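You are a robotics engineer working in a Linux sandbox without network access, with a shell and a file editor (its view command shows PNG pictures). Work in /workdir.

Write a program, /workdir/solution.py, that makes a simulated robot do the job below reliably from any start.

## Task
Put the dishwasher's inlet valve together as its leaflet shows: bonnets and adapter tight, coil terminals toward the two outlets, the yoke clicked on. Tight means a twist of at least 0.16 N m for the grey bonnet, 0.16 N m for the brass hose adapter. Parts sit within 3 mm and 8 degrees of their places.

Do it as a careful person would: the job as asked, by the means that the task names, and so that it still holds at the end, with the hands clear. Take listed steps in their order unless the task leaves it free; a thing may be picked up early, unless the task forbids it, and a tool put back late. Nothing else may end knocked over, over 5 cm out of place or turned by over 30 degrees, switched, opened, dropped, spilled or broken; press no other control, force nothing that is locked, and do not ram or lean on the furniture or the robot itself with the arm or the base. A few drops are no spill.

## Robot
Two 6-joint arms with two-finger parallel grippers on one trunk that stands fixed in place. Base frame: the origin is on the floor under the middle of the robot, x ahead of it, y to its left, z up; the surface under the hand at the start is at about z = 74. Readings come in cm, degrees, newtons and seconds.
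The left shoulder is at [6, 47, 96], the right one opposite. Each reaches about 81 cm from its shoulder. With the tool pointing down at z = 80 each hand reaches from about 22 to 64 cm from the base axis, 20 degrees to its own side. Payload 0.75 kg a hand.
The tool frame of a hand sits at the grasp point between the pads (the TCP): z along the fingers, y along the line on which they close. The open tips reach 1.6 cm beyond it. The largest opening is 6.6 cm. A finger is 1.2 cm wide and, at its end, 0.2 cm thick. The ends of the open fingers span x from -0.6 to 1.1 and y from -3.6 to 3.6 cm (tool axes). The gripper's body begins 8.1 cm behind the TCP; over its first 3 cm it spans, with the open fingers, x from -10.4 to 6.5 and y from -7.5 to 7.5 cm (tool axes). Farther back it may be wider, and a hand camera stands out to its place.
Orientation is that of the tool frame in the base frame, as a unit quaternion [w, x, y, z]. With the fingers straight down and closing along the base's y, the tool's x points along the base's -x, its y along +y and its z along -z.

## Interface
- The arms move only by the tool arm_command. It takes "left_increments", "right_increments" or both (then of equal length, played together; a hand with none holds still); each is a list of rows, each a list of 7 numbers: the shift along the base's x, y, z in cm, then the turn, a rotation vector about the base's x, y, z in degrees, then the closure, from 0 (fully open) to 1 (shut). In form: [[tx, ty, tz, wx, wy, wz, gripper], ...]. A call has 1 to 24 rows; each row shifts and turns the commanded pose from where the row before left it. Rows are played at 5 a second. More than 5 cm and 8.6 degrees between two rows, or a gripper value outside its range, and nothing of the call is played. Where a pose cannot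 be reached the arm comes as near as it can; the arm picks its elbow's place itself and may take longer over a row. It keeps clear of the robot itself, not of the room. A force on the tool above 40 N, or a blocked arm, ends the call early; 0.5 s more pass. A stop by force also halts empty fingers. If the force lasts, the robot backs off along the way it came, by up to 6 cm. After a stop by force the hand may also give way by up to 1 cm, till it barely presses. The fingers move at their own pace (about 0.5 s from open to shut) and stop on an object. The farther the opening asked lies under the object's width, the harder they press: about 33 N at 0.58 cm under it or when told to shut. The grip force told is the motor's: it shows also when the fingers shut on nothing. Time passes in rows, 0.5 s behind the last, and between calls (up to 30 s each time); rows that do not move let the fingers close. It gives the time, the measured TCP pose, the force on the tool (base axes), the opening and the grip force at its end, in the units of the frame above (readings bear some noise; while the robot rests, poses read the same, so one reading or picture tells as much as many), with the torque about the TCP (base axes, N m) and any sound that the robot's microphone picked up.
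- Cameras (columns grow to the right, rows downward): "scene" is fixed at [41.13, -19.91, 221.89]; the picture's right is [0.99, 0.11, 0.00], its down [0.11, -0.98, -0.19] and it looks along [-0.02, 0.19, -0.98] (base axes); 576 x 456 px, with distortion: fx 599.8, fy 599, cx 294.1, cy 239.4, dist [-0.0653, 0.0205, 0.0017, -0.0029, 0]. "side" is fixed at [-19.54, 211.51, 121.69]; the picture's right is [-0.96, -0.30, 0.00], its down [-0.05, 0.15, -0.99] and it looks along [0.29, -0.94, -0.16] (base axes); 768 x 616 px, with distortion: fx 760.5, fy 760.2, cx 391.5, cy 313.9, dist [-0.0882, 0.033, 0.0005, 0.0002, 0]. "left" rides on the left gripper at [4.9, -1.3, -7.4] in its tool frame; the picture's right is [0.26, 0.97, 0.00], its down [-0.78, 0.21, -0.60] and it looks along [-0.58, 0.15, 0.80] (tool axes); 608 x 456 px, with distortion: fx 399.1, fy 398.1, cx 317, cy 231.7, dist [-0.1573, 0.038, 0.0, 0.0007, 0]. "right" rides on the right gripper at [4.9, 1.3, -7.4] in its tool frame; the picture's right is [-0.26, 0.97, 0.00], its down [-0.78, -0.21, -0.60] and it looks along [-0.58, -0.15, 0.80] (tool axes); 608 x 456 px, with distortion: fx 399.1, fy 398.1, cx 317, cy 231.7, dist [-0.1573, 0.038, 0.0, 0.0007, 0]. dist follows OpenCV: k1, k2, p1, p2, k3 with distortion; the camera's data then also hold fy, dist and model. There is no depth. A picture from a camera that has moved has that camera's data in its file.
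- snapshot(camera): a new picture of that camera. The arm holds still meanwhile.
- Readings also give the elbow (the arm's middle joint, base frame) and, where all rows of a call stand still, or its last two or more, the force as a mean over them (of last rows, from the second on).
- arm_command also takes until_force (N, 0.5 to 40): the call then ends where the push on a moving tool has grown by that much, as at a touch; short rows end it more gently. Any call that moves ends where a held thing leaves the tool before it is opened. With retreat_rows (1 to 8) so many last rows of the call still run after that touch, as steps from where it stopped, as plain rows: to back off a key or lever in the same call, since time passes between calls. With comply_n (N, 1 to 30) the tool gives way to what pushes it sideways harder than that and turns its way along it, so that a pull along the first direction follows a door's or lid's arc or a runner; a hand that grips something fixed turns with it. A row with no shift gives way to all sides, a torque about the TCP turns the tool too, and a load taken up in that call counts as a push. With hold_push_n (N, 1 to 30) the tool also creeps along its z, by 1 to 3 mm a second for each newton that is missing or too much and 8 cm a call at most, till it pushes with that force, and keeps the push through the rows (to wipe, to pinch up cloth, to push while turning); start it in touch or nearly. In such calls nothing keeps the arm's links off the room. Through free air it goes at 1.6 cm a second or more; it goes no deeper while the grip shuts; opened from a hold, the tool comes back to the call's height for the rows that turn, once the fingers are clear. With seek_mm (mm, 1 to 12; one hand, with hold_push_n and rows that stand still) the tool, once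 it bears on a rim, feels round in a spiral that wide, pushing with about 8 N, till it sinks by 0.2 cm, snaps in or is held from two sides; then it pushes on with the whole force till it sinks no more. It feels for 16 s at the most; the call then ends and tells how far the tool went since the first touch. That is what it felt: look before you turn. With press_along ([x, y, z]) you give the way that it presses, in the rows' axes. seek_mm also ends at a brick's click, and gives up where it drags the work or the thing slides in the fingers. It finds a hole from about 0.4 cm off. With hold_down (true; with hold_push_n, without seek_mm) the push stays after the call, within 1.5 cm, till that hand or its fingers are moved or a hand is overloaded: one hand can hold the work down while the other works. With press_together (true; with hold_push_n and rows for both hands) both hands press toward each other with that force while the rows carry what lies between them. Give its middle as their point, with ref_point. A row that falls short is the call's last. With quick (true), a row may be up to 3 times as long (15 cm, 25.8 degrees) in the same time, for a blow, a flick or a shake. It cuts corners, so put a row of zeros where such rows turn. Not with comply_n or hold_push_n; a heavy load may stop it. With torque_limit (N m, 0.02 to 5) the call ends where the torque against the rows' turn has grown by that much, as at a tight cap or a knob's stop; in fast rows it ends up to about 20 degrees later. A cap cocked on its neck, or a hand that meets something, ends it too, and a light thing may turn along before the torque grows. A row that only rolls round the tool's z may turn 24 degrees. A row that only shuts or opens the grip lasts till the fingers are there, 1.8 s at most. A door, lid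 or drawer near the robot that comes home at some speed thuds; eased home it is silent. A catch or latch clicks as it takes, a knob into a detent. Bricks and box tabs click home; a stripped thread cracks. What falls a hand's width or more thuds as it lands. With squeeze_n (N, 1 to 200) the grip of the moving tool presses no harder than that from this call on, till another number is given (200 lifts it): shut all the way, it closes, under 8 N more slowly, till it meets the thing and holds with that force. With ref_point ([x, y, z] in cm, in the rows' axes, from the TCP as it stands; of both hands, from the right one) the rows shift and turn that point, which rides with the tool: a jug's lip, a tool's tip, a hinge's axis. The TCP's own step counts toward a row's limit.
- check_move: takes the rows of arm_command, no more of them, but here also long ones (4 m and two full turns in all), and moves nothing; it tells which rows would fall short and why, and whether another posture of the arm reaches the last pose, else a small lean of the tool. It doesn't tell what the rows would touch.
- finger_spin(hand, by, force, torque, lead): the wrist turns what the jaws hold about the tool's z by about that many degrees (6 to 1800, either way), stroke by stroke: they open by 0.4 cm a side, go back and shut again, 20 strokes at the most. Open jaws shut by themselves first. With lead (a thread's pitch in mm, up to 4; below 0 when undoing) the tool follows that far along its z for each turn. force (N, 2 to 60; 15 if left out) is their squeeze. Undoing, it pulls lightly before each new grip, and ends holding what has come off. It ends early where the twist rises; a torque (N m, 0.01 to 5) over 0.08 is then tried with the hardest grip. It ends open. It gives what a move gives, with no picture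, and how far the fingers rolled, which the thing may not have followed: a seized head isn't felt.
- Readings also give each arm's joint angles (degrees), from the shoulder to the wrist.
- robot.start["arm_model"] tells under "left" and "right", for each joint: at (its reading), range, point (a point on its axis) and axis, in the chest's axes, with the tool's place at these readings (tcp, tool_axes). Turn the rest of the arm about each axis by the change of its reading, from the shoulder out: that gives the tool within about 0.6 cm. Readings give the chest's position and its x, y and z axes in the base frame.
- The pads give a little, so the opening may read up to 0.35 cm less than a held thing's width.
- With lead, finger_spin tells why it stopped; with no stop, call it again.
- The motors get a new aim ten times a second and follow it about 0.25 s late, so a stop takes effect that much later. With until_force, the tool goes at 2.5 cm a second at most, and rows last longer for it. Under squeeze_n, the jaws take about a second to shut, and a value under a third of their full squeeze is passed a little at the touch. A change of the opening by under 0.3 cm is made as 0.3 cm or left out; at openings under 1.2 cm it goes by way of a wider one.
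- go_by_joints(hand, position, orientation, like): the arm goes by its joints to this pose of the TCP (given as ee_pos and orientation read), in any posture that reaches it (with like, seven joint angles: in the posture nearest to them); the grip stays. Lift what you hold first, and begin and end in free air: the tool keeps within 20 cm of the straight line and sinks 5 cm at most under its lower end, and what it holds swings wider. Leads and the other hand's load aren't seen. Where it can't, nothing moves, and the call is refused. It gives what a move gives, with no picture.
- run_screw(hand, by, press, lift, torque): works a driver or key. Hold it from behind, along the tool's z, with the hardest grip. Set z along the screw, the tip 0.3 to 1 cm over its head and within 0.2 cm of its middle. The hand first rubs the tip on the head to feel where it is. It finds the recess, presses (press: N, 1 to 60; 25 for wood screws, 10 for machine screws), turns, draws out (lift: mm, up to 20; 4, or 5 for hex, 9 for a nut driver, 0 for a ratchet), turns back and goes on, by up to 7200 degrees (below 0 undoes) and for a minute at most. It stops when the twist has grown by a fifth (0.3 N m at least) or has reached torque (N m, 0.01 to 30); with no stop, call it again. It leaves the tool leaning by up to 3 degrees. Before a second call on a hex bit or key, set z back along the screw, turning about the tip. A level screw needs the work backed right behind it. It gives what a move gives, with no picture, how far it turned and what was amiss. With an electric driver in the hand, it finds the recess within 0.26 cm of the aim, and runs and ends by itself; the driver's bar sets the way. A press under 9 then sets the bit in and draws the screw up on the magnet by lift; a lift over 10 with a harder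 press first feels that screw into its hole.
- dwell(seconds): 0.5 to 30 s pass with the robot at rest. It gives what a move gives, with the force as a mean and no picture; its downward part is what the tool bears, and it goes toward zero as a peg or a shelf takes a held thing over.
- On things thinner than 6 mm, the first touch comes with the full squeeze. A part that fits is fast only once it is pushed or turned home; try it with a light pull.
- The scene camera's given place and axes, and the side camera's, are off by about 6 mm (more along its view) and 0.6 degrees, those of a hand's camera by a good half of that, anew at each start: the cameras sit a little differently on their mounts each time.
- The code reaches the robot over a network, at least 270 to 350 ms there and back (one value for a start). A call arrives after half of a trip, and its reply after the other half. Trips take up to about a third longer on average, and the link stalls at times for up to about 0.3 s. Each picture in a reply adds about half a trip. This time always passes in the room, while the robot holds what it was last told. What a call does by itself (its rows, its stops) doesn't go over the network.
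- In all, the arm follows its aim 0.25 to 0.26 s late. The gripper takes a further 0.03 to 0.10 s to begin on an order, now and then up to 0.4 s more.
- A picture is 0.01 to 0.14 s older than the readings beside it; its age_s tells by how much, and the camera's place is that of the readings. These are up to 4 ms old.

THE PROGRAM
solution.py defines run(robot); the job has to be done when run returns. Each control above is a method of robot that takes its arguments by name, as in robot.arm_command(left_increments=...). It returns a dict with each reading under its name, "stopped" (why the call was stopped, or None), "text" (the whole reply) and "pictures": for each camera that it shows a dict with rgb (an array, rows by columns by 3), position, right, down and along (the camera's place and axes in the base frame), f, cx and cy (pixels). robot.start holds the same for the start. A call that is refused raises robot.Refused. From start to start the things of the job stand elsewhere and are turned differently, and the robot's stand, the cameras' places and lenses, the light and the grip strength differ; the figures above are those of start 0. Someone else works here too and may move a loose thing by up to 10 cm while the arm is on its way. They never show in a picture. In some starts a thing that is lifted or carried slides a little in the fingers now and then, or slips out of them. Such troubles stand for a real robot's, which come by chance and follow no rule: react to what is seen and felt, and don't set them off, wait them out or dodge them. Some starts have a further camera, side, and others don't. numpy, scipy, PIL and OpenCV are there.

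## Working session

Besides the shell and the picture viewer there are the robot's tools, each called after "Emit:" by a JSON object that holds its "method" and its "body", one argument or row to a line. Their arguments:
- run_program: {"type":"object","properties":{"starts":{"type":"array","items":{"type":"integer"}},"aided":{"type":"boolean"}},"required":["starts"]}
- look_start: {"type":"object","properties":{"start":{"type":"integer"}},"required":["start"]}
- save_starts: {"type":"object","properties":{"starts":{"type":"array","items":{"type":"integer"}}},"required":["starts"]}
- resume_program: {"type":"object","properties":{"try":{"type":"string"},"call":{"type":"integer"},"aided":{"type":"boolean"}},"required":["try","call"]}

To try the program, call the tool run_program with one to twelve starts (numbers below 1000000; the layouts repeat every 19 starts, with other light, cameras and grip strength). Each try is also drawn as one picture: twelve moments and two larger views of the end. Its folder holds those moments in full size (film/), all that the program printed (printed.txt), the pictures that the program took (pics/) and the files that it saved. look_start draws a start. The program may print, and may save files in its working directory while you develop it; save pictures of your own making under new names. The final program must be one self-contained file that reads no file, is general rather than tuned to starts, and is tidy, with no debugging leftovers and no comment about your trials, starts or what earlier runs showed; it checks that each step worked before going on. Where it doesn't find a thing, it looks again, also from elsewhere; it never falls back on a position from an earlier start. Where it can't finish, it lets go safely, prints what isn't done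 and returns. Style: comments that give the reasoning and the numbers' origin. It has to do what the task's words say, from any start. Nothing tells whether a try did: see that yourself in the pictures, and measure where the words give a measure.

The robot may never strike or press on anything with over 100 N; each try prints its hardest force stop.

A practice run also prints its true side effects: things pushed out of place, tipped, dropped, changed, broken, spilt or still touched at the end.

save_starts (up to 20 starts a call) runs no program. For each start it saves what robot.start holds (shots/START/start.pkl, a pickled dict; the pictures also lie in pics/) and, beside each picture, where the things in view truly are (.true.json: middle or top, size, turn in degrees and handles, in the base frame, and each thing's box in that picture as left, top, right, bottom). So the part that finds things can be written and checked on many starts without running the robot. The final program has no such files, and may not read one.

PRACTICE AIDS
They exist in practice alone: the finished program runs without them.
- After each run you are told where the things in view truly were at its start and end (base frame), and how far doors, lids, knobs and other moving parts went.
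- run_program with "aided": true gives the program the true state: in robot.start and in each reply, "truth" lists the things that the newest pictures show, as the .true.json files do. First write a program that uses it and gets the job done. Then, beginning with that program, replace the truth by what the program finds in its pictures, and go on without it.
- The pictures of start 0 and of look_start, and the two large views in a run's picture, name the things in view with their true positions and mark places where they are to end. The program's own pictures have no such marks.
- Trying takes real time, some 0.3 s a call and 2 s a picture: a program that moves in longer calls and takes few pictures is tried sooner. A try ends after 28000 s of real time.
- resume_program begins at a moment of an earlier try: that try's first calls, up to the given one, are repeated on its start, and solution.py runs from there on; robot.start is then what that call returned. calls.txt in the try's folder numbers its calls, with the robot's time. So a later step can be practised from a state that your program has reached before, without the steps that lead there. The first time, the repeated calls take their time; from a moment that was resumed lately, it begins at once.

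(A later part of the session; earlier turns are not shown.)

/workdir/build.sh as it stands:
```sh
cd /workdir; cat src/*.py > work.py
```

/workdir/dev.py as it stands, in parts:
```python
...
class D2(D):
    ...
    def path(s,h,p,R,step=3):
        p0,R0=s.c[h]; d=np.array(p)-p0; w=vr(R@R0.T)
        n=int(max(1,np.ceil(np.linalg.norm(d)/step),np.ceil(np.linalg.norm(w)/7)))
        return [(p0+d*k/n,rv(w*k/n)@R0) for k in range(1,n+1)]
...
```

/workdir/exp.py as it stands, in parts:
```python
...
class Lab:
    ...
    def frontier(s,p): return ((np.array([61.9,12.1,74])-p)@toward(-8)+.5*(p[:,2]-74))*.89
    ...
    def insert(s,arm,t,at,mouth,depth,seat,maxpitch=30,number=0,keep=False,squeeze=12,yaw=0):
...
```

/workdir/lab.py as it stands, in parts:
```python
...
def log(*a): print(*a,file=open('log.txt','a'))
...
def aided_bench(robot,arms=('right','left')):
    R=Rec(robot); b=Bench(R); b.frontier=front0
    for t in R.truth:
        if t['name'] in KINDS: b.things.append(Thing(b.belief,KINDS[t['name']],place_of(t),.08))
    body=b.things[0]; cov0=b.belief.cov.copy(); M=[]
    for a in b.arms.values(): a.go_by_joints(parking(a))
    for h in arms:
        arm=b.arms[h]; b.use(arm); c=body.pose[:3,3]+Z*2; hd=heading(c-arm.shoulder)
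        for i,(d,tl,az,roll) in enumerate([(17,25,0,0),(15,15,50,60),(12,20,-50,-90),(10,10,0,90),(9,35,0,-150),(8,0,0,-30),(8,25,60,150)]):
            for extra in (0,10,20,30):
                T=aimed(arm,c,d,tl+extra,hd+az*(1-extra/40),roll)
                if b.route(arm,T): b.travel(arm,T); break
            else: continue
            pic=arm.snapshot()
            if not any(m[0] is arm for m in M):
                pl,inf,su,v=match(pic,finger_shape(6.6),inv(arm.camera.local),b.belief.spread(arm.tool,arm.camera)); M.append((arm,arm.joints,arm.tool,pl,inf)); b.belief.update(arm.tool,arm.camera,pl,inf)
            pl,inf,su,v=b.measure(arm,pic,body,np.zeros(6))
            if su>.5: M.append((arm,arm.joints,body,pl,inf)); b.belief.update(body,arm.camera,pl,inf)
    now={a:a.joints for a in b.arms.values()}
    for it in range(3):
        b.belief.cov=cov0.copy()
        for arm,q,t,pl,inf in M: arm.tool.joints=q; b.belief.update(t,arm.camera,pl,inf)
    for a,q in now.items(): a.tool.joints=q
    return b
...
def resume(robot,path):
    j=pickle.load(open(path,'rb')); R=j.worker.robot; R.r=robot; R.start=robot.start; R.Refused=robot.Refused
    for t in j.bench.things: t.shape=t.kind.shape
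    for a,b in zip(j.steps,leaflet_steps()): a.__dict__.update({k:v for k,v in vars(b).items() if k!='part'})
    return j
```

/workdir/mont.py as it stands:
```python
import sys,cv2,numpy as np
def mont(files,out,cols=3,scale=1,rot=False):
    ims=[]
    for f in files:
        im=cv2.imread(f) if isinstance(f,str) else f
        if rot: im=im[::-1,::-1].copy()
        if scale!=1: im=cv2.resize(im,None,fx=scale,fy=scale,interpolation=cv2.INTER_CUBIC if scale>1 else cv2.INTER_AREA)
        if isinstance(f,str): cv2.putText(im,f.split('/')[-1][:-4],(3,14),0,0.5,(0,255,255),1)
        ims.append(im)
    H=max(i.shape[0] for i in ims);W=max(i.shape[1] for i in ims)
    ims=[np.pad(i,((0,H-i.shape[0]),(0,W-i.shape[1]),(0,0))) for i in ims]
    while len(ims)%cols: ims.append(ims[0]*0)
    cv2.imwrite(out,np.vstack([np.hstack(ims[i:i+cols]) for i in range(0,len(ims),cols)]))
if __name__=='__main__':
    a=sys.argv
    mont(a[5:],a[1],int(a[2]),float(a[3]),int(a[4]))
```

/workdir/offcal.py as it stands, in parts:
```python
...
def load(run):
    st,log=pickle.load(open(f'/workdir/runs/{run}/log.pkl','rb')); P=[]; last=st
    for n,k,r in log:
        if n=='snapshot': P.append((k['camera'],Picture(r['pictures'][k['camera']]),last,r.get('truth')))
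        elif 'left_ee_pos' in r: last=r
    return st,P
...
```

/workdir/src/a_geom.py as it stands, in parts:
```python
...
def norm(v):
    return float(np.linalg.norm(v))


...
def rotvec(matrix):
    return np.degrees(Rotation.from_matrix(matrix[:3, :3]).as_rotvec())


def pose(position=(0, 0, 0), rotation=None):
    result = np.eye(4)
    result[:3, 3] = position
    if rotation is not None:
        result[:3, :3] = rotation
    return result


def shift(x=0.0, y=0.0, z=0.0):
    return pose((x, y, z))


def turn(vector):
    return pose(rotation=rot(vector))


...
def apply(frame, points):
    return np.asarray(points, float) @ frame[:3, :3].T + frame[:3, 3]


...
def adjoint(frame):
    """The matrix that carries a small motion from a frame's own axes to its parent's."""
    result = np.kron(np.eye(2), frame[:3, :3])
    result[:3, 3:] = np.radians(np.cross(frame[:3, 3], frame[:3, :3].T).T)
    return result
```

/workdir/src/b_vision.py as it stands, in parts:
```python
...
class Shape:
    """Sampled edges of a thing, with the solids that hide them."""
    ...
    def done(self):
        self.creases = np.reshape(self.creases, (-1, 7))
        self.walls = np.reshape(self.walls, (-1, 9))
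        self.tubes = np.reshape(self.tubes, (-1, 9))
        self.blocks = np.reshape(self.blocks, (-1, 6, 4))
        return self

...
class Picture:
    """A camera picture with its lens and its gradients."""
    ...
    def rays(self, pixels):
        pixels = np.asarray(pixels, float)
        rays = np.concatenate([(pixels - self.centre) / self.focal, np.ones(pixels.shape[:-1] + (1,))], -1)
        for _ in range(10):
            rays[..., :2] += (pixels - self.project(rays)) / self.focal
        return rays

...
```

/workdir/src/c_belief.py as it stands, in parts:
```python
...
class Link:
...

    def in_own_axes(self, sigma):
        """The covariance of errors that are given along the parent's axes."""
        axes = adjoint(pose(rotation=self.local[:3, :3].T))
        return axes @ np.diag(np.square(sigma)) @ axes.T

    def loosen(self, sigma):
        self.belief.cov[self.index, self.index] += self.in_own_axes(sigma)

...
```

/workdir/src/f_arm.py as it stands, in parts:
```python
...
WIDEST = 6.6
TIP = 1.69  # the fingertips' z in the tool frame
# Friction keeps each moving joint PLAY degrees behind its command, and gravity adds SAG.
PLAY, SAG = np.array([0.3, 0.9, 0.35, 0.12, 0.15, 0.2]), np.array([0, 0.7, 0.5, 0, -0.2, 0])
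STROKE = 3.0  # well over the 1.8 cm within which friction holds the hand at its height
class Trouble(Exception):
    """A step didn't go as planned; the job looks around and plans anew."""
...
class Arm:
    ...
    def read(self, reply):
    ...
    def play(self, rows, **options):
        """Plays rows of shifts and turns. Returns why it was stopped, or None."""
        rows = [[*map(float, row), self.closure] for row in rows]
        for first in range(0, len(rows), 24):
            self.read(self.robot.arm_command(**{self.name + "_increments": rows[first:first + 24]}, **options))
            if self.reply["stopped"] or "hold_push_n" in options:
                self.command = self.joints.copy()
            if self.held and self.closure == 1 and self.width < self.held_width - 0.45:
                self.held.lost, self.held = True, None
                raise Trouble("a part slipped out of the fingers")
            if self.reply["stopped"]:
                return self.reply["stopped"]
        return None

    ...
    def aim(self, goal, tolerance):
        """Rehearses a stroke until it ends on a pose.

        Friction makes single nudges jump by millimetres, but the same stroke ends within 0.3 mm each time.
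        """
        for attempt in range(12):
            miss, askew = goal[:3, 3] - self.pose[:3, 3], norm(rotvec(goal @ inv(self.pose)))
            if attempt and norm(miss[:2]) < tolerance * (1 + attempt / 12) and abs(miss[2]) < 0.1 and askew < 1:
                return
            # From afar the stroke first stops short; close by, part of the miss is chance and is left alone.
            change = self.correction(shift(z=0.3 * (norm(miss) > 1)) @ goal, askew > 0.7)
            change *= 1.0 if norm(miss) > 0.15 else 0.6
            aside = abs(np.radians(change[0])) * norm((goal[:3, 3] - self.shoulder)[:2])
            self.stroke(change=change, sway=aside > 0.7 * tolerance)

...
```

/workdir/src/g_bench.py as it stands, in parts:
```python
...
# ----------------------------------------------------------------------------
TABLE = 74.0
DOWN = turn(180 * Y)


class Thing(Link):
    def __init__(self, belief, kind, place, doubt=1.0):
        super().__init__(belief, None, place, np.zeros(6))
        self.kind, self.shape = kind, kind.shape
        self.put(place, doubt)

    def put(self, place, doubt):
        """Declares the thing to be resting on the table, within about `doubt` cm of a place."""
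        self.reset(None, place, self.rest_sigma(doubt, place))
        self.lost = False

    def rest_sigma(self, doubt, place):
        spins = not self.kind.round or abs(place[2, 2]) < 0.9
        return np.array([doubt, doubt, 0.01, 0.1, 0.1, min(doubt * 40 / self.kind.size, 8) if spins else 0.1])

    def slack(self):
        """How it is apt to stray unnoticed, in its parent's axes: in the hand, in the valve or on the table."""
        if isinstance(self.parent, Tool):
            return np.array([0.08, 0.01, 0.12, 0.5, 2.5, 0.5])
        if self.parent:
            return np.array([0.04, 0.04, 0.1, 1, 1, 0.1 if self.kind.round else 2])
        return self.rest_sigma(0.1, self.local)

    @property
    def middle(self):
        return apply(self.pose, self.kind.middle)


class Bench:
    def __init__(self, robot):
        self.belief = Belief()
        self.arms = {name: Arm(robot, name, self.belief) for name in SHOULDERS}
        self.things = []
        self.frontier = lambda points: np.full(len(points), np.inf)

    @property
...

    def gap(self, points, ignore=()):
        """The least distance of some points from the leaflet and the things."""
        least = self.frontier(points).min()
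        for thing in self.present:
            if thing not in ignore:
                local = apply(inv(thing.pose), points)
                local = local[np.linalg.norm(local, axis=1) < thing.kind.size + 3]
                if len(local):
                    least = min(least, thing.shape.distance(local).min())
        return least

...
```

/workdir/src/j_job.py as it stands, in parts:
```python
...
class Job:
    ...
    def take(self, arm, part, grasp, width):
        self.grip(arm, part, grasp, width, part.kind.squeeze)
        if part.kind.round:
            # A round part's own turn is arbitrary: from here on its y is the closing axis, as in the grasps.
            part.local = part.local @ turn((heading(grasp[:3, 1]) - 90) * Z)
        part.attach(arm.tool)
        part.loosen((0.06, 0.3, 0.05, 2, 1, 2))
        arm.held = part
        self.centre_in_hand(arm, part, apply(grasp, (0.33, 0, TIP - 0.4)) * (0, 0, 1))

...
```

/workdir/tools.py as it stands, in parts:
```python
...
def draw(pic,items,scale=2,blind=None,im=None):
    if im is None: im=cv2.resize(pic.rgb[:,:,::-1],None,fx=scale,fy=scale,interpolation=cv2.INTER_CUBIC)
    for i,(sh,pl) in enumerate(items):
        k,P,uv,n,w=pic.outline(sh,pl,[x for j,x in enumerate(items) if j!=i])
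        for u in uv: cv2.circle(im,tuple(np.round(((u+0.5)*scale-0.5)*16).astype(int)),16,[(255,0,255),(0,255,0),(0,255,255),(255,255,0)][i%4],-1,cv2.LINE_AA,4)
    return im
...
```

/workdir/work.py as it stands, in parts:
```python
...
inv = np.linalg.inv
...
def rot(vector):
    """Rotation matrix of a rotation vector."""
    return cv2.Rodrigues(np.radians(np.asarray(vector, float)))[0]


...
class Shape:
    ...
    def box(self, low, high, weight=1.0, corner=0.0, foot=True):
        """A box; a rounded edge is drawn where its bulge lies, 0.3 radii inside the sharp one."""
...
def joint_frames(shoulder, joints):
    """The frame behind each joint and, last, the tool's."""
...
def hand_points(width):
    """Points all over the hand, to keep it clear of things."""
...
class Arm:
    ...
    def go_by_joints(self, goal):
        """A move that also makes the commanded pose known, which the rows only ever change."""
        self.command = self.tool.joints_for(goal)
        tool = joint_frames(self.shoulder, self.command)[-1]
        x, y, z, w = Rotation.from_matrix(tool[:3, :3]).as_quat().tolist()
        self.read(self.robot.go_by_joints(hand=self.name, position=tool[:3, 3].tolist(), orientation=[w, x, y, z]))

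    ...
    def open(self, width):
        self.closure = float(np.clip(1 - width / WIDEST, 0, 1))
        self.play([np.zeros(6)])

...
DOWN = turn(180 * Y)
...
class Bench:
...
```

View /workdir/v/a.png

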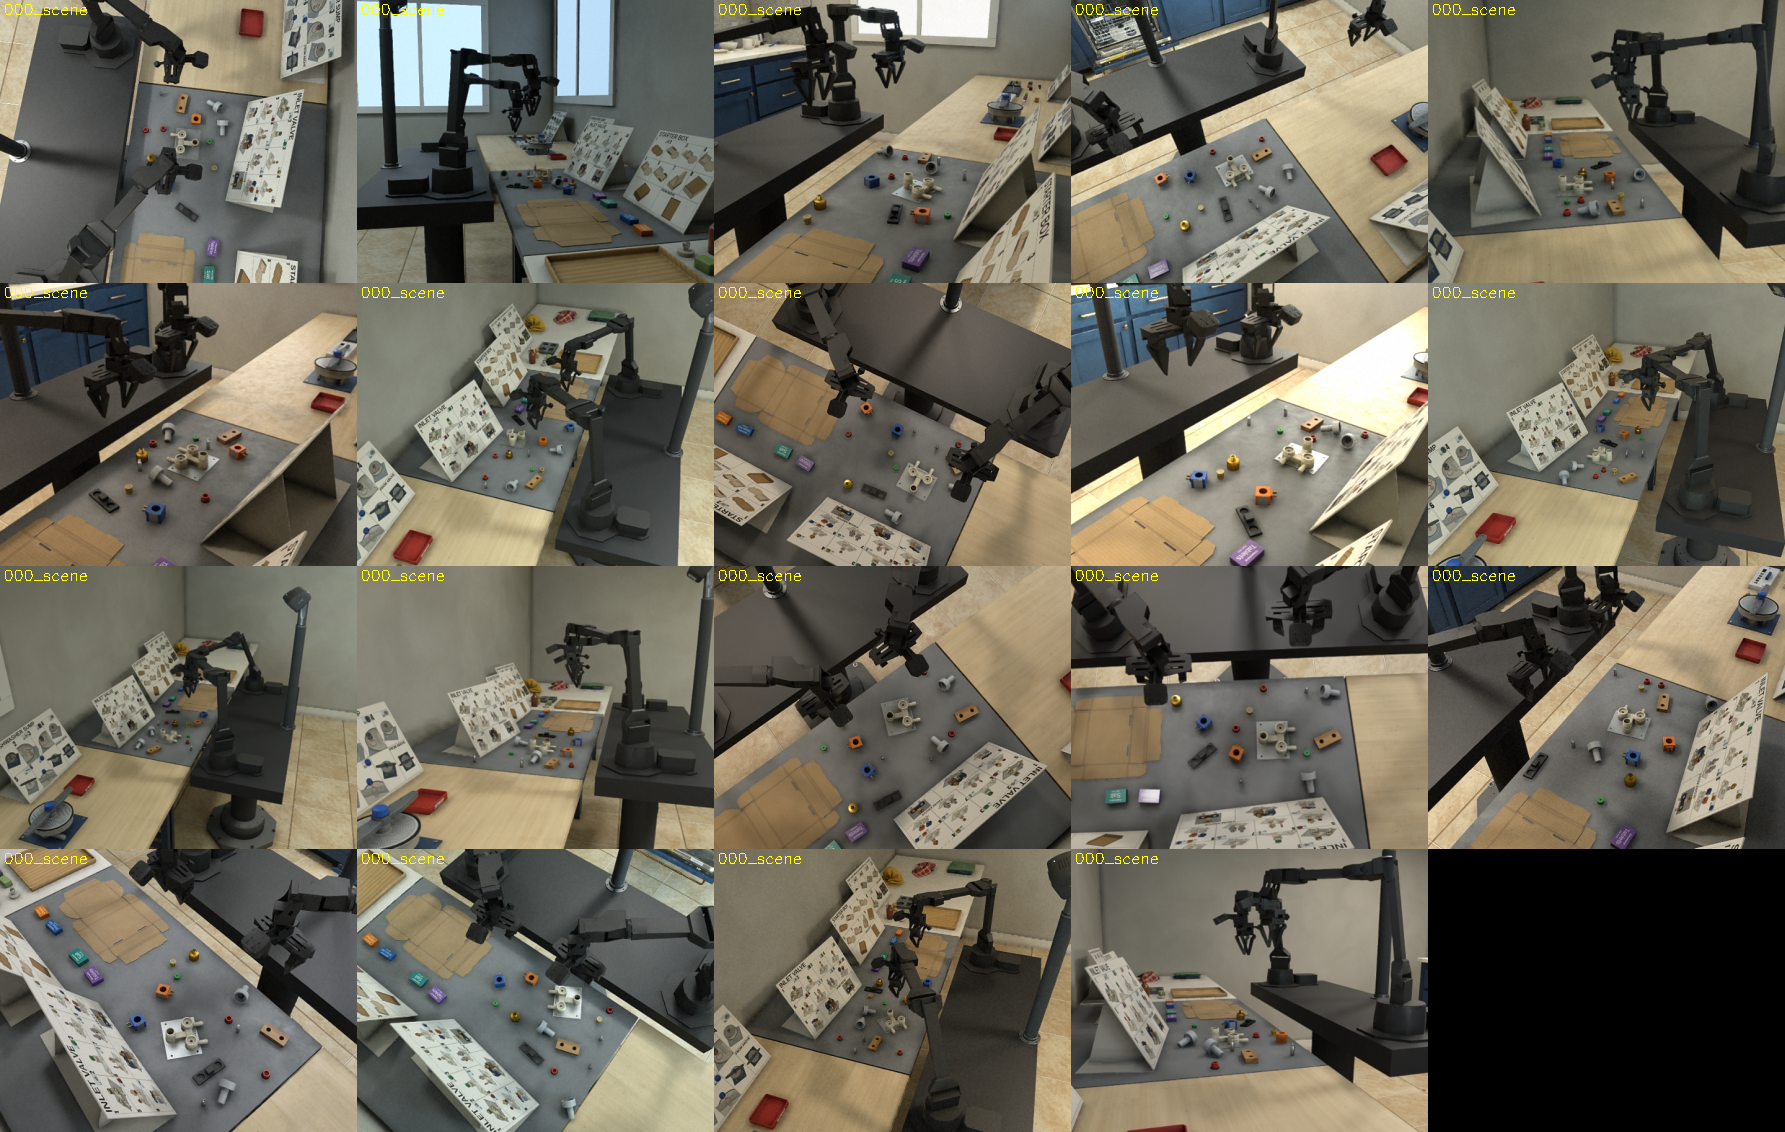

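```bash
cd /workdir; cat > t.py <<'E'
from tools import *
ims=[]
for i,cam in ((0,'side'),(13,'scene'),(1,'scene'),(3,'scene'),(18,'scene'),(9,'scene')):
    st=pickle.load(open(f'shots/{i}/start.pkl','rb')); p=Picture(st['pictures'][cam])
    if i==0:
        for z in (82,83.3):
            r=p.rays([(438,376),(643,391)])@p.given[:3,:3].T; print(p.given[:3,3]+r*((z-p.given[2,3])/r[:,2:]))
    s=Shape(1); s.box((-20,-62,77),(18,62,83.3)); s.done()
    im=draw(p,[(s,inv(p.given))],1); ims.append(im[:456,-576:] if i else im[120:576,-576:])
mont(ims,'v/a.png',3)
E
python3 t.py
```

```text
[[ 18.06  56.34  82.  ]
 [-24.35  56.65  82.  ]]
[[ 16.83  61.42  83.3 ]
 [-24.19  61.72  83.3 ]]
```

View /workdir/v/a.png

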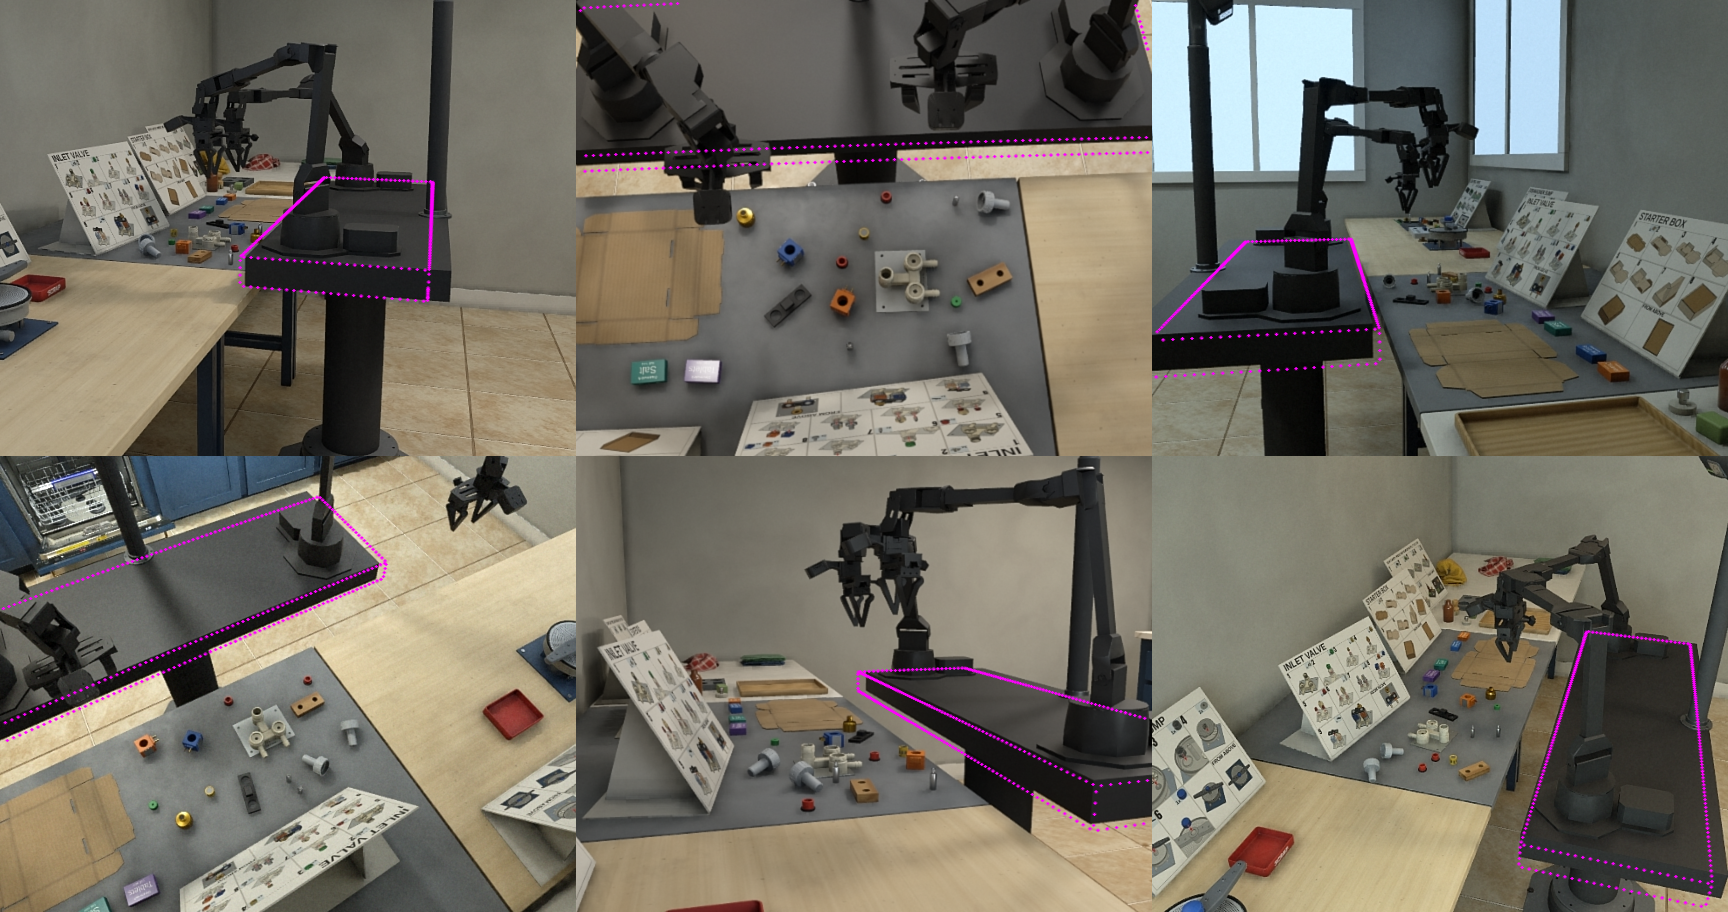

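```bash
cd /workdir; cat > solution.py <<'E'
import sys; sys.path.insert(0,'/workdir')
from lab import *
import re
def run(robot):
    b=Bench(robot); a=b.arms['left']; a.go_by_joints(pose((36,15,92))@DOWN); T0=joint_frames(a.shoulder,a.command)[-1]; out=[]
    for w in (2.5,6.6):
      a.open(w)
      for z in (75.5,78,81,85):
        for tilt in (0,-20,-40,20):
          for roll in (0,90,150,45):
            if w>3 and (z>76 or tilt): continue
            T=pose((34,15,z),rot([0,-tilt,0]))@DOWN@turn(roll*Z)
            rows=[[0,0,0,*rotvec(T@inv(T0)),a.closure],[*(T-T0)[:3,3],0,0,0,a.closure],[-4,0,0,0,0,0,a.closure]]+[[-.7,0,0,0,0,0,a.closure]]*21
            r=robot.check_move(left_increments=[list(map(float,x)) for x in rows])
            if not out: print(r)
            m=re.search(r"row (\d+): ([^;]*);",r['text']); k=int(m[1]) if m else 25
            x=30-.7*(k-3); out.append((w,z,tilt,roll,x,m and m[2]))
            P=apply(shift(x-34)@T,hand_points(w)); d=np.hypot((P[:,0]-17).clip(min=0),(P[:,2]-83.3).clip(min=0)+(77.5-P[:,2]).clip(min=0))
            log(out[-1],'d %.1f'%d.min(),hand_points(w)[d.argmin()])
E
```

```text
(no output)
```

Emit:
{"method": "run_program", "body": {
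  "starts": [0],
  "aided": true
}}

```text
start 0: the program ran to its end; ended at 27 s after 71 calls; force stops 0; side effects: none; picture: runs/024_start0/film.png
truly, at the start (base frame, cm): inlet valve body middle [40.6, 12.3, 76.5], turned -89.0 degrees; red diaphragm middle [31.3, 17.3, 74.8], turned 175.0 degrees; steel plunger middle [28.5, 31.7, 76.0], turned 86.0 degrees; blue coil middle [35.7, -5.3, 75.5], turned -98.0 degrees; red diaphragm middle [24.3, 15.8, 74.8], turned 96.0 degrees; steel plunger middle [29.3, -5.3, 76.0], turned 122.0 degrees; orange coil middle [44.0, 23.2, 75.5], turned -178.0 degrees; green flow restrictor middle [50.4, 14.1, 74.6], turned -44.0 degrees; yellow strainer middle [53.4, 3.7, 75.0], turned 19.0 degrees; grey bonnet middle [55.0, 20.3, 75.7], turned -84.0 degrees; grey bonnet middle [50.5, 29.5, 75.7], turned 150.0 degrees; black yoke middle [44.6, -14.8, 75.0], turned -29.0 degrees; brass hose adapter middle [28.1, 4.6, 75.9], turned 35.0 degrees; plunger block middle [37.5, 28.8, 74.8], turned -95.0 degrees; brown starter box inner wall middle [36.1, -26.8, 74.1], turned to 0.0 degrees (shut 90.0, open 0.0); brown starter box wall top middle [36.1, -29.3, 74.1], turned to -0.0 degrees (shut 90.0, open 0.0)
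truly, at the end (base frame, cm): inlet valve body middle [40.6, 12.3, 76.5], turned -89.0 degrees; red diaphragm middle [31.3, 17.3, 74.8], turned 175.0 degrees; steel plunger middle [28.5, 31.7, 76.0], turned 86.0 degrees; blue coil middle [35.7, -5.3, 75.5], turned -98.0 degrees; red diaphragm middle [24.3, 15.8, 74.8], turned 96.0 degrees; steel plunger middle [29.3, -5.3, 76.0], turned 122.0 degrees; orange coil middle [44.0, 23.2, 75.5], turned -178.0 degrees; green flow restrictor middle [50.4, 14.1, 74.6], turned -44.0 degrees; yellow strainer middle [53.4, 3.7, 75.0], turned 19.0 degrees; grey bonnet middle [55.0, 20.3, 75.7], turned -84.0 degrees; grey bonnet middle [50.5, 29.5, 75.7], turned 150.0 degrees; black yoke middle [44.6, -14.8, 75.0], turned -29.0 degrees; brass hose adapter middle [28.1, 4.6, 75.9], turned 35.0 degrees; plunger block middle [37.5, 28.8, 74.8], turned -95.0 degrees; brown starter box inner wall middle [36.1, -26.8, 74.1], turned to 0.0 degrees (shut 90.0, open 0.0); brown starter box wall top middle [36.1, -29.3, 74.1], turned to -0.0 degrees (shut 90.0, open 0.0)
truly, parts that move: brown starter box inner wall turns from 90 (shut) to 0 (open) degrees: 0 at the start, 0 to 0 on the way, 0 at the end; brown starter box wall top turns from 90 (shut) to 0 (open) degrees: -0 at the start, -0 to -0 on the way, -0 at the end
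 14, 15, 16, 17, 18, 19, 20, 21, 22, 23, 24 (row 12: the arm would meet the robot's body; short by 0.4 cm and 0.0 degrees; no clear posture reaches the last pose from here)", 'truth': [{'name': 'inlet valve body', 'centre': [40.6, 12.3, 76.5], 'size': [12.4, 12.1, 5.0], 'yaw': -89.0, 'tilt': 0, 'foot_top_z': [74.0, 79.0]}, {'name': 'red diaphragm', 'centre': [31.3, 17.3, 74.8], 'size': [2.4, 2.4, 1.6], 'yaw': 175.0, 'tilt': 0, 'foot_top_z': [74.0, 75.6]}, {'name': 'steel plunger', 'centre': [28.5, 31.7, 76.0], 'size': [1.2, 1.2, 4.0], 'yaw': 86.0, 'tilt': 0, 'foot_top_z': [74.0, 78.0]}, {'name': 'blue coil', 'centre': [35.7, -5.3, 75.5], 'size': [3.6, 5.1, 3.0], 'yaw': -98.0, 'tilt': 0, 'foot_top_z': [74.0, 77.0]}, {'name': 'red diaphragm', 'centre': [24.3, 15.8, 74.8], 'size': [2.4, 2.4, 1.6], 'yaw': 96.0, 'tilt': 0, 'foot_top_z': [74.0, 75.6]}, {'name': 'steel plunger', 'centre': [29.3, -5.3, 76.0], 'size': [1.2, 1.2, 4.0], 'yaw': 122.0, 'tilt': 0, 'foot_top_z': [74.0, 78.0]}, {'name': 'orange coil', 'centre': [44.0, 23.2, 75.5], 'size': [3.6, 5.1, 3.0], 'yaw': -178.0, 'tilt': 0, 'foot_top_z': [74.0, 77.0]}, {'name': 'green flow restrictor', 'centre': [50.4, 14.1, 74.6], 'size': [1.9, 1.9, 1.3], 'yaw': -44.0, 'tilt': 0, 'foot_top_z': [74.0, 75.3]}, {'name': 'yellow strainer', 'centre': [53.4, 3.7, 75.0], 'size': [1.9, 1.9, 2.0], 'yaw': 19.0, 'tilt': 0, 'foot_top_z': [74.0, 76.0]}, {'name': 'grey bonnet', 'centre': [55.0, 20.3, 75.7], 'size': [4.2, 4.2, 6.0], 'yaw': -84.0, 'tilt': 107, 'foot_top_z': [72.8, 78.6]}, {'name': 'grey bonnet', 'centre': [50.5, 29.5, 75.7], 'size': [4.2, 4.2, 6.0], 'yaw': 150.0, 'tilt': 107, 'foot_top_z': [72.8, 78.6]}, {'name': 'black yoke', 'centre': [44.6, -14.8, 75.0], 'size': [9.4, 3.0, 2.0], 'yaw': -29.0, 'tilt': 0, 'foot_top_z': [74.0,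 76.0]}, {'name': 'brass hose adapter', 'centre': [28.1, 4.6, 75.9], 'size': [3.4, 3.4, 3.8], 'yaw': 35.0, 'tilt': 0, 'foot_top_z': [74.0, 77.8]}, {'name': 'plunger block', 'centre': [37.5, 28.8, 74.8], 'size': [8.0, 3.6, 1.6], 'yaw': -95.0, 'tilt': 0, 'foot_top_z': [74.0, 75.6]}, {'name': 'brown starter box inner wall', 'centre': [36.1, -26.8, 74.1], 'handles': [[36.1, -25.4, 74.1]], 'moves': 'turns', 'axis': [1.0, 0.0, 0.0], 'pivot': [36.1, -29.0, 74.1], 'now': 0.0, 'shut_open': [90.0, 0.0]}, {'name': 'brown starter box wall top', 'centre': [36.1, -29.3, 74.1], 'moves': 'turns', 'axis': [1.0, 0.0, 0.0], 'pivot': [36.1, -29.7, 74.1], 'now': -0.0, 'shut_open': [90.0, 0.0]}], 'pictures': {}}
```

```bash
cd /workdir; cat runs/024_start0/log.txt | sed "s/the arm would meet the robot's //" | cut -c1-120
```

```text
(2.5, 75.5, 0, 0, 23.7, "body") d 0.0 [ 6.9 -2.9 -6.7]
(2.5, 75.5, 0, 90, 24.4, "body") d 0.0 [-3.  -7.9 -7.7]
(2.5, 75.5, 0, 150, 22.3, "body") d 0.0 [-3.36 -5.3  -7.31]
(2.5, 75.5, 0, 45, 23.7, "body") d 0.0 [ 3.  -7.9 -7.7]
(2.5, 75.5, -20, 0, 18.1, "body") d 0.0 [ 4.3 -2.9 -6.7]
(2.5, 75.5, -20, 90, 19.5, "body") d 0.1 [-2.82 -4.67 -5.81]
(2.5, 75.5, -20, 150, 19.5, "body") d 0.0 [-2.82 -4.67 -5.81]
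(2.5, 75.5, -20, 45, 20.200000000000003, "body") d 0.5 [ 6.9  -1.45 -6.7 ]
(2.5, 75.5, -40, 0, 17.4, "body") d 0.4 [ 1.56 -1.61 -1.81]
(2.5, 75.5, -40, 90, 18.8, "body") d 0.4 [-1.06 -2.58 -0.91]
(2.5, 75.5, -40, 150, 18.1, "body") d 0.0 [-1.06 -2.58 -0.91]
(2.5, 75.5, -40, 45, 18.8, "body") d 0.2 [ 1.24 -2.29 -0.21]
(2.5, 75.5, 20, 0, 25.8, "body") d 0.0 [ 6.9 -2.9 -9.5]
(2.5, 75.5, 20, 90, 27.9, "body") d 0.0 [ -3.   -7.9 -10.9]
(2.5, 75.5, 20, 150, 30.0, "body") d 0.0 [-10.8   -3.5  -11.18]
(2.5, 75.5, 20, 45, 26.5, "body") d 0.0 [  3.   -7.9 -10.9]
(2.5, 78, 0, 0, 20.200000000000003, "body") d 1.0 [ 2.36 -2.01 -5.81]
(2.5, 78, 0, 90, 20.9, "body") d 0.0 [-2.28 -4.03 -4.31]
(2.5, 78, 0, 150, 21.6, "body") d 0.5 [-2.82 -4.67 -5.81]
(2.5, 78, 0, 45, 21.6, "body") d 0.3 [ 2.06 -4.03 -4.31]
(2.5, 78, -20, 0, 18.8, "body") d 0.5 [ 1.02 -1.34  0.89]
(2.5, 78, -20, 90, 19.5, "body") d 0.2 [-2.28 -4.03 -4.31]
(2.5, 78, -20, 150, 19.5, "body") d 0.3 [-2.28 -4.03 -4.31]
(2.5, 78, -20, 45, 19.5, "body") d 0.0 [ 1.78 -3.43 -2.91]
(2.5, 78, -40, 0, 18.8, "body") d 0.2 [ 0.86 -1.26  1.69]
(2.5, 78, -40, 90, 19.5, "body") d 0.3 [-0.12 -1.48  1.69]
(2.5, 78, -40, 150, 18.8, "body") d 0.2 [-0.26 -1.65  1.29]
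(2.5, 78, -40, 45, 19.5, "body") d 0.1 [ 0.86 -1.48  1.69]
(2.5, 78, 20, 0, 25.8, "body") d 0.0 [ 6.9 -2.9 -8.1]
(2.5, 78, 20, 90, 27.2, "body") d 0.1 [-3.  -7.9 -7.7]
(2.5, 78, 20, 150, 29.3, "body") d 0.2 [-10.8  -3.5  -9.9]
(2.5, 78, 20, 45, 25.8, "body") d 0.0 [ 1.5 -7.9 -7.7]
(2.5, 81, 0, 0, 18.8, "body") d 0.2 [ 1.56 -1.61 -1.81]
(2.5, 81, 0, 90, 20.200000000000003, "body") d 0.2 [-1.38 -2.97 -1.81]
(2.5, 81, 0, 150, 20.200000000000003, "body") d 0.5 [-1.38 -2.97 -1.81]
(2.5, 81, 0, 45, 20.9, "body") d 0.6 [ 1.78 -3.43 -2.91]
(2.5, 81, -20, 0, 18.8, "body") d 0.4 [ 0.86 -1.26  1.69]
(2.5, 81, -20, 90, 19.5, "body") d 0.4 [-1.06 -2.58 -0.91]
(2.5, 81, -20, 150, 18.8, "body") d 0.0 [-1.06 -2.58 -0.91]
(2.5, 81, -20, 45, 19.5, "body") d 0.2 [ 1.38 -2.58 -0.91]
(2.5, 81, -40, 0, 18.8, "body") d 0.1 [ 0.86 -1.26  1.69]
(2.5, 81, -40, 90, 19.5, "body") d 0.3 [-0.12 -1.48  1.69]
(2.5, 81, -40, 150, 18.8, "body") d 0.1 [-0.12 -1.48  1.69]
(2.5, 81, -40, 45, 19.5, "body") d 0.1 [ 0.86 -1.48  1.69]
(2.5, 81, 20, 0, 20.200000000000003, "body") d 0.5 [ 1.78 -1.72 -2.91]
(2.5, 81, 20, 90, 22.3, "body") d 0.4 [-2.28 -4.03 -4.31]
(2.5, 81, 20, 150, 22.3, "body") d 0.4 [-2.28 -4.03 -4.31]
(2.5, 81, 20, 45, 23.0, "body") d 0.6 [ 2.06 -4.03 -4.31]
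(2.5, 85, 0, 0, 18.1, "body") d 0.2 [ 0.86 -1.26  1.69]
(2.5, 85, 0, 90, 18.8, "body") d 0.3 [-0.12 -1.48  1.69]
(2.5, 85, 0, 150, 18.1, "body") d 0.3 [-0.12 -1.48  1.69]
(2.5, 85, 0, 45, 18.8, "body") d 0.1 [ 0.86 -1.48  1.69]
(2.5, 85, -20, 0, 18.1, "body") d 0.3 [ 0.37 -1.26  1.69]
(2.5, 85, -20, 90, 16.700000000000003, "body") d 0.3 [-0.12  1.26  1.69]
(2.5, 85, -20, 150, 18.1, "body") d 0.3 [ 0.37 -1.48  1.69]
(2.5, 85, -20, 45, 17.4, "body") d 0.1 [0.86 1.26 1.69]
(2.5, 85, -40, 0, 18.1, "body") d 0.3 [-0.12 -1.26  1.69]
(2.5, 85, -40, 90, 17.4, "body") d 0.3 [-0.12  1.26  1.69]
(2.5, 85, -40, 150, 18.1, "body") d 0.3 [ 0.86 -1.26  1.69]
(2.5, 85, -40, 45, 18.1, "body") d 0.3 [0.86 1.26 1.69]
(2.5, 85, 20, 0, 17.4, "body") d 0.2 [ 0.94 -1.3   1.29]
(2.5, 85, 20, 90, 18.1, "body") d 0.0 [-0.26 -1.65  1.29]
(2.5, 85, 20, 150, 17.4, "body") d 0.1 [-0.26 -1.65  1.29]
(2.5, 85, 20, 45, 18.8, "body") d 0.3 [ 1.02 -1.82  0.89]
(6.6, 75.5, 0, 0, 23.7, "body") d 0.0 [ 6.9 -2.9 -6.7]
(6.6, 75.5, 0, 90, 24.4, "body") d 0.0 [-3.  -7.9 -7.7]
(6.6, 75.5, 0, 150, 22.3, "body") d 0.0 [-2.82 -6.72 -5.81]
(6.6, 75.5, 0, 45, 23.7, "body") d 0.0 [ 2.66 -7.35 -7.31]
```

```bash
cd /workdir
cat > ed.py <<'E'
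def sub(path,a,b):
    s=open(path).read(); assert s.count(a)==1,(path,a,s.count(a)); open(path,'w').write(s.replace(a,b))
def between(path,a,b,new):
    s=open(path).read(); assert s.count(a)==1,(path,a,s.count(a)); i=s.index(a); k=s.index(b,i+1) if b else len(s); open(path,'w').write(s[:i]+new+s[k:])
E
python3 - <<'E'
from ed import *
between('src/c_belief.py','    def in_own_axes','    def loosen','''    @property
    def pivot(self):
        """The point in the parent's frame about which the link is apt to turn."""
        return self.local[:3, 3]

    def in_own_axes(self, sigma):
        """The covariance of errors that are given along the parent's axes, about the pivot."""
        axes = adjoint(inv(self.local) @ pose(self.pivot))
        return axes @ np.diag(np.square(sigma)) @ axes.T

''')
sub('src/f_arm.py','''TIP = 1.69  # the fingertips' z in the tool frame
''','''TIP = 1.69                           # the fingertips' z in the tool frame
PAD = np.array([0.33, 0, TIP - 0.4])  # where they hold a part
''')
sub('src/f_arm.py','''            if self.held and self.closure''','''            if "out of reach" in self.reply["text"]:
                self.go_by_joints(self.pose)
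                raise Trouble(f"the {self.name} arm couldn't follow its rows")
            if self.held and self.closure''')
sub('src/f_arm.py','''            # From afar''','''            if norm(miss) > 2 * STROKE or askew > 15:
                raise Trouble(f"the {self.name} hand is too far off to take aim")
            # From afar''')
sub('src/g_bench.py','''np.array([0.08, 0.01, 0.12, 0.5, 2.5, 0.5])''','''np.array([0.06, 0.01, 0.1, 0.5, 2.5, 0.5])''')
sub('src/g_bench.py','''    @property
    def middle(self):''','''    @property
    def pivot(self):
        return PAD if isinstance(self.parent, Tool) else apply(self.local, self.kind.middle)

    @property
    def middle(self):''')
sub('src/g_bench.py','''        self.frontier = lambda points: np.full(len(points), np.inf)
''','''        self.leaflet = lambda points: np.full(len(points), np.inf)
''')
sub('src/g_bench.py','''    def gap(self, points''','''    def frontier(self, points):
        """How far each point is from the leaflet and from the robot's own platform."""
        platform = np.linalg.norm((points[:, ::2] - PLATFORM).clip(min=0), axis=1)
        return np.minimum(platform, self.leaflet(points))

    def gap(self, points''')
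sub('src/g_bench.py','''TABLE = 74.0
''','''TABLE = 74.0
PLATFORM = (18.5, 84.5)  # x of its front and z of its top, each with the arm's own margin of 1.3 cm
''')
sub('src/j_job.py','(0.33, 0, TIP - 0.4)','PAD')
sub('lab.py','b.frontier=front0','b.leaflet=front0')
sub('lab.py',"    for t in j.bench.things: t.shape","    j.bench.leaflet=front0; vars(j.bench).pop('frontier',0)\n    for t in j.bench.things: t.shape")
E
sh build.sh; cp runs/023_start0/solution.py .
```

```text
(no output)
```

Emit:
{"method": "resume_program", "body": {
  "try": "022_start0",
  "call": 270,
  "aided": true
}}

```text
start 0: the program ran to its end; ended at 876 s after 58 calls; force stops 0; side effects: bonnet1 is still touched; picture: runs/025_start0/film.png
truly, at the start (base frame, cm): inlet valve body middle [40.6, 12.3, 76.5], turned -89.0 degrees; red diaphragm middle [31.3, 17.3, 74.8], turned 175.0 degrees; steel plunger middle [28.5, 31.7, 76.0], turned 86.0 degrees; blue coil middle [35.7, -5.3, 75.5], turned -98.0 degrees; red diaphragm middle [24.3, 15.8, 74.8], turned 96.0 degrees; steel plunger middle [29.3, -5.3, 76.0], turned 122.0 degrees; orange coil middle [44.0, 23.2, 75.5], turned -178.0 degrees; green flow restrictor middle [50.4, 14.1, 74.6], turned -44.0 degrees; yellow strainer middle [53.4, 3.7, 75.0], turned 19.0 degrees; grey bonnet middle [55.0, 20.3, 75.7], turned -84.0 degrees; grey bonnet middle [50.5, 29.5, 75.7], turned 150.0 degrees; black yoke middle [44.6, -14.8, 75.0], turned -29.0 degrees; brass hose adapter middle [28.1, 4.6, 75.9], turned 35.0 degrees; plunger block middle [37.5, 28.8, 74.8], turned -95.0 degrees; brown starter box inner wall middle [36.1, -26.8, 74.1], turned to 0.0 degrees (shut 90.0, open 0.0); brown starter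 box wall top middle [36.1, -29.3, 74.1], turned to -0.0 degrees (shut 90.0, open 0.0)
truly, at the end (base frame, cm): inlet valve body middle [40.2, 11.8, 76.5], turned -89.0 degrees; red diaphragm middle [38.8, 14.8, 77.6], turned -180.0 degrees; steel plunger middle [38.8, 14.8, 79.6], turned 76.0 degrees; blue coil middle [35.7, -5.3, 75.5], turned -98.0 degrees; red diaphragm middle [38.9, 8.8, 77.6], turned 108.0 degrees; steel plunger middle [38.9, 8.8, 79.6], turned 136.0 degrees; orange coil middle [44.0, 23.2, 75.5], turned -178.0 degrees; yellow strainer middle [44.2, 11.8, 78.9], turned -39.0 degrees; grey bonnet middle [54.8, 20.2, 75.7], turned -108.0 degrees; grey bonnet middle [38.8, 14.8, 80.1], turned -36.0 degrees; black yoke middle [44.6, -14.8, 75.0], turned -29.0 degrees; brass hose adapter middle [28.1, 4.6, 75.9], turned 35.0 degrees; plunger block middle [37.5, 28.8, 74.8], turned -95.0 degrees; brown starter box back wall middle [36.1, -50.8, 74.1], turned to -0.0 degrees (shut 90.0, open 0.0); brown starter box right back ear middle [24.7, -50.7, 74.1], turned to 0.0 degrees (shut 90.0, open 0.0); brown starter box middle [36.1, -41.3, 74.1], turned -180.0 degrees
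truly, parts that move: brown starter box inner wall turns from 90 (shut) to 0 (open) degrees: 0 at the start, 0 to 0 on the way, 0 at the end; brown starter box wall top turns from 90 (shut) to 0 (open) degrees: -0 at the start, -0 to -0 on the way, -0 at the end; brown starter box back wall turns from 90 (shut) to 0 (open) degrees: -0 at the start, -0 to -0 on the way, -0 at the end; brown starter box right back ear turns from 90 (shut) to 0 (open) degrees: 0 at the start, 0 to 0 on the way, 0 at the end
bonnet short 0.05 [-3.02  0.    6.2 ] t0 y303 body[40.0, 12.0] -89.0
checkpoint c2 call 324
84 q-65 z82.47 Fz11 T0.09 None [-3.02  0.    6.1 ] t0 y220 body[40.2, 11.8] -89.0
83 q18 z82.37 Fz14 T0.13 None [-3.02  0.    6.1 ] t0 y137 body[40.2, 11.8] -89.0
84 q101 z82.32 Fz14 T0.15 None [-3.02  0.    6.1 ] t0 y53 body[40.2, 11.8] -89.0
```

```bash
cd /workdir; cat runs/025_start0/log.txt | cut -c1-160
```

```text
== bonnet relay 189 2.1s
  [274] bonnet True s0.74v0.92 d [0.8 0.4 0.1] err [0.8 0.4 0.1]
  [277] aimed [ 0.4  0.8 -0.4]
  [278] bonnet True s0.67v1.00 d [ 0. -0.  0.] err [0.9 0.3 0.1]
  [279] down 2.4 [-0.   1.1  0.3] F [-3.4  1.3  4.3]
 [280] took bonnet left tilt 47 pitch 60 w 1.74 q [ -17.   33.  128. -158.   28.   -8.]
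  [282] bonnet True s0.61v0.79 s0.57v0.79 d [ 2.1 -1.4 -0.7] err [ 0.2  0.2 -0.8]
  [286] bonnet True s0.56v0.79 s0.56v0.79 d [ 0.  -0.9 -0.7] err [ 0.3 -0.2 -2. ]
  [288] aimed [0.9 0.7 0.8]
  [289] bonnet True s0.58v0.78 s0.58v0.78 d [ 0. -0. -0.] err [-0.2 -0.1 -2.8]
  [290] down 0.8 [ 0.5  0.9 -0.6] F [-0.6 -0.3  1.1]
  [294] bonnet True s0.82v0.99 d [ 0.2 18.4 -0.2] err [ 0.5  0.1 -0.2]
 [294] set down [51.3  31.83 86.48]
== bonnet direct 20 0.0s
  [297] bonnet True s0.85v1.00 d [ 0.  -0.1 -0.1] err [ 0.6  0.1 -0.3]
  [299] aimed [ 0.  -0.3 -0.1]
  [300] bonnet True s0.83v1.00 d [ 0.1 -0.1 -0.1] err [ 0.7 -0.  -0.4]
  [301] down 3.2 [-0.2  0.4  0.2] F [ 1.8 -0.4  2.6]
 [302] took bonnet left tilt 0 pitch 0 w 1.73 q [-20.  38.  87.   1.  56.  -3.]
  [304] bonnet True s0.78v0.84 d [ 0.2 -0.1 -0.2] err [ 0.2  0.2 -0.4]
  [307] valve body True s0.77v0.24 d [ 0.1 -0.  -0. ] err [-0.5 -0.1 -0.4]
  [307] bonnet True s0.75v0.84 d [-0.1  0.  -0.1] err [-0.3  0.2 -1. ]
  [309] aimed [0.5 0.8 0.1]
  [310] valve body True s0.83v0.23 d [ 0. -0.  0.] err [-0.5 -0.1 -0.4]
  [310] bonnet True s0.73v0.84 d [-0.  0. -0.] err [-0.6  0.1 -0.5]
  [311] down 2.2 [ 0.2  1.  -0. ] F [ 1.1 -1.4  3.2]
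  [313] aimed [0.1 0.3 0.6]
  [314] valve body None s0.82v0.19 d [0. 0. 0.] err [-0.5 -0.1 -0.4]
  [314] bonnet True s0.75v0.84 d [-0.  0. -0.] err [-0.4  0.3 -1. ]
  [318] aimed [-0.1  0.3 -0.5]
  [319] valve body None s0.85v0.20 d [0. 0. 0.] err [-0.5 -0.1 -0.4]
  [319] bonnet True s0.74v0.84 d [-0. -0.  0.] err [-0.1  0.7 -0.7]
  [321] aimed [ 0.3 -0.2 -0. ]
  [322] valve body None s0.82v0.19 d [0. 0. 0.] err [-0.5 -0.1 -0.4]
  [322] bonnet True s0.78v0.84 d [-0.  0. -0.] err [-0.3  0.1 -0.3]
  [323] down 2.7 [0.2 0.4 0.5] F [ 0.3 -0.1  6.7]
  [324] valve body None s0.85v0.17 d [0. 0. 0.] err [-0.5 -0.1 -0.4]
  [324] bonnet True s0.69v0.83 d [-0.  0. -0.] err [-0.5  0.4 -0.9]
```

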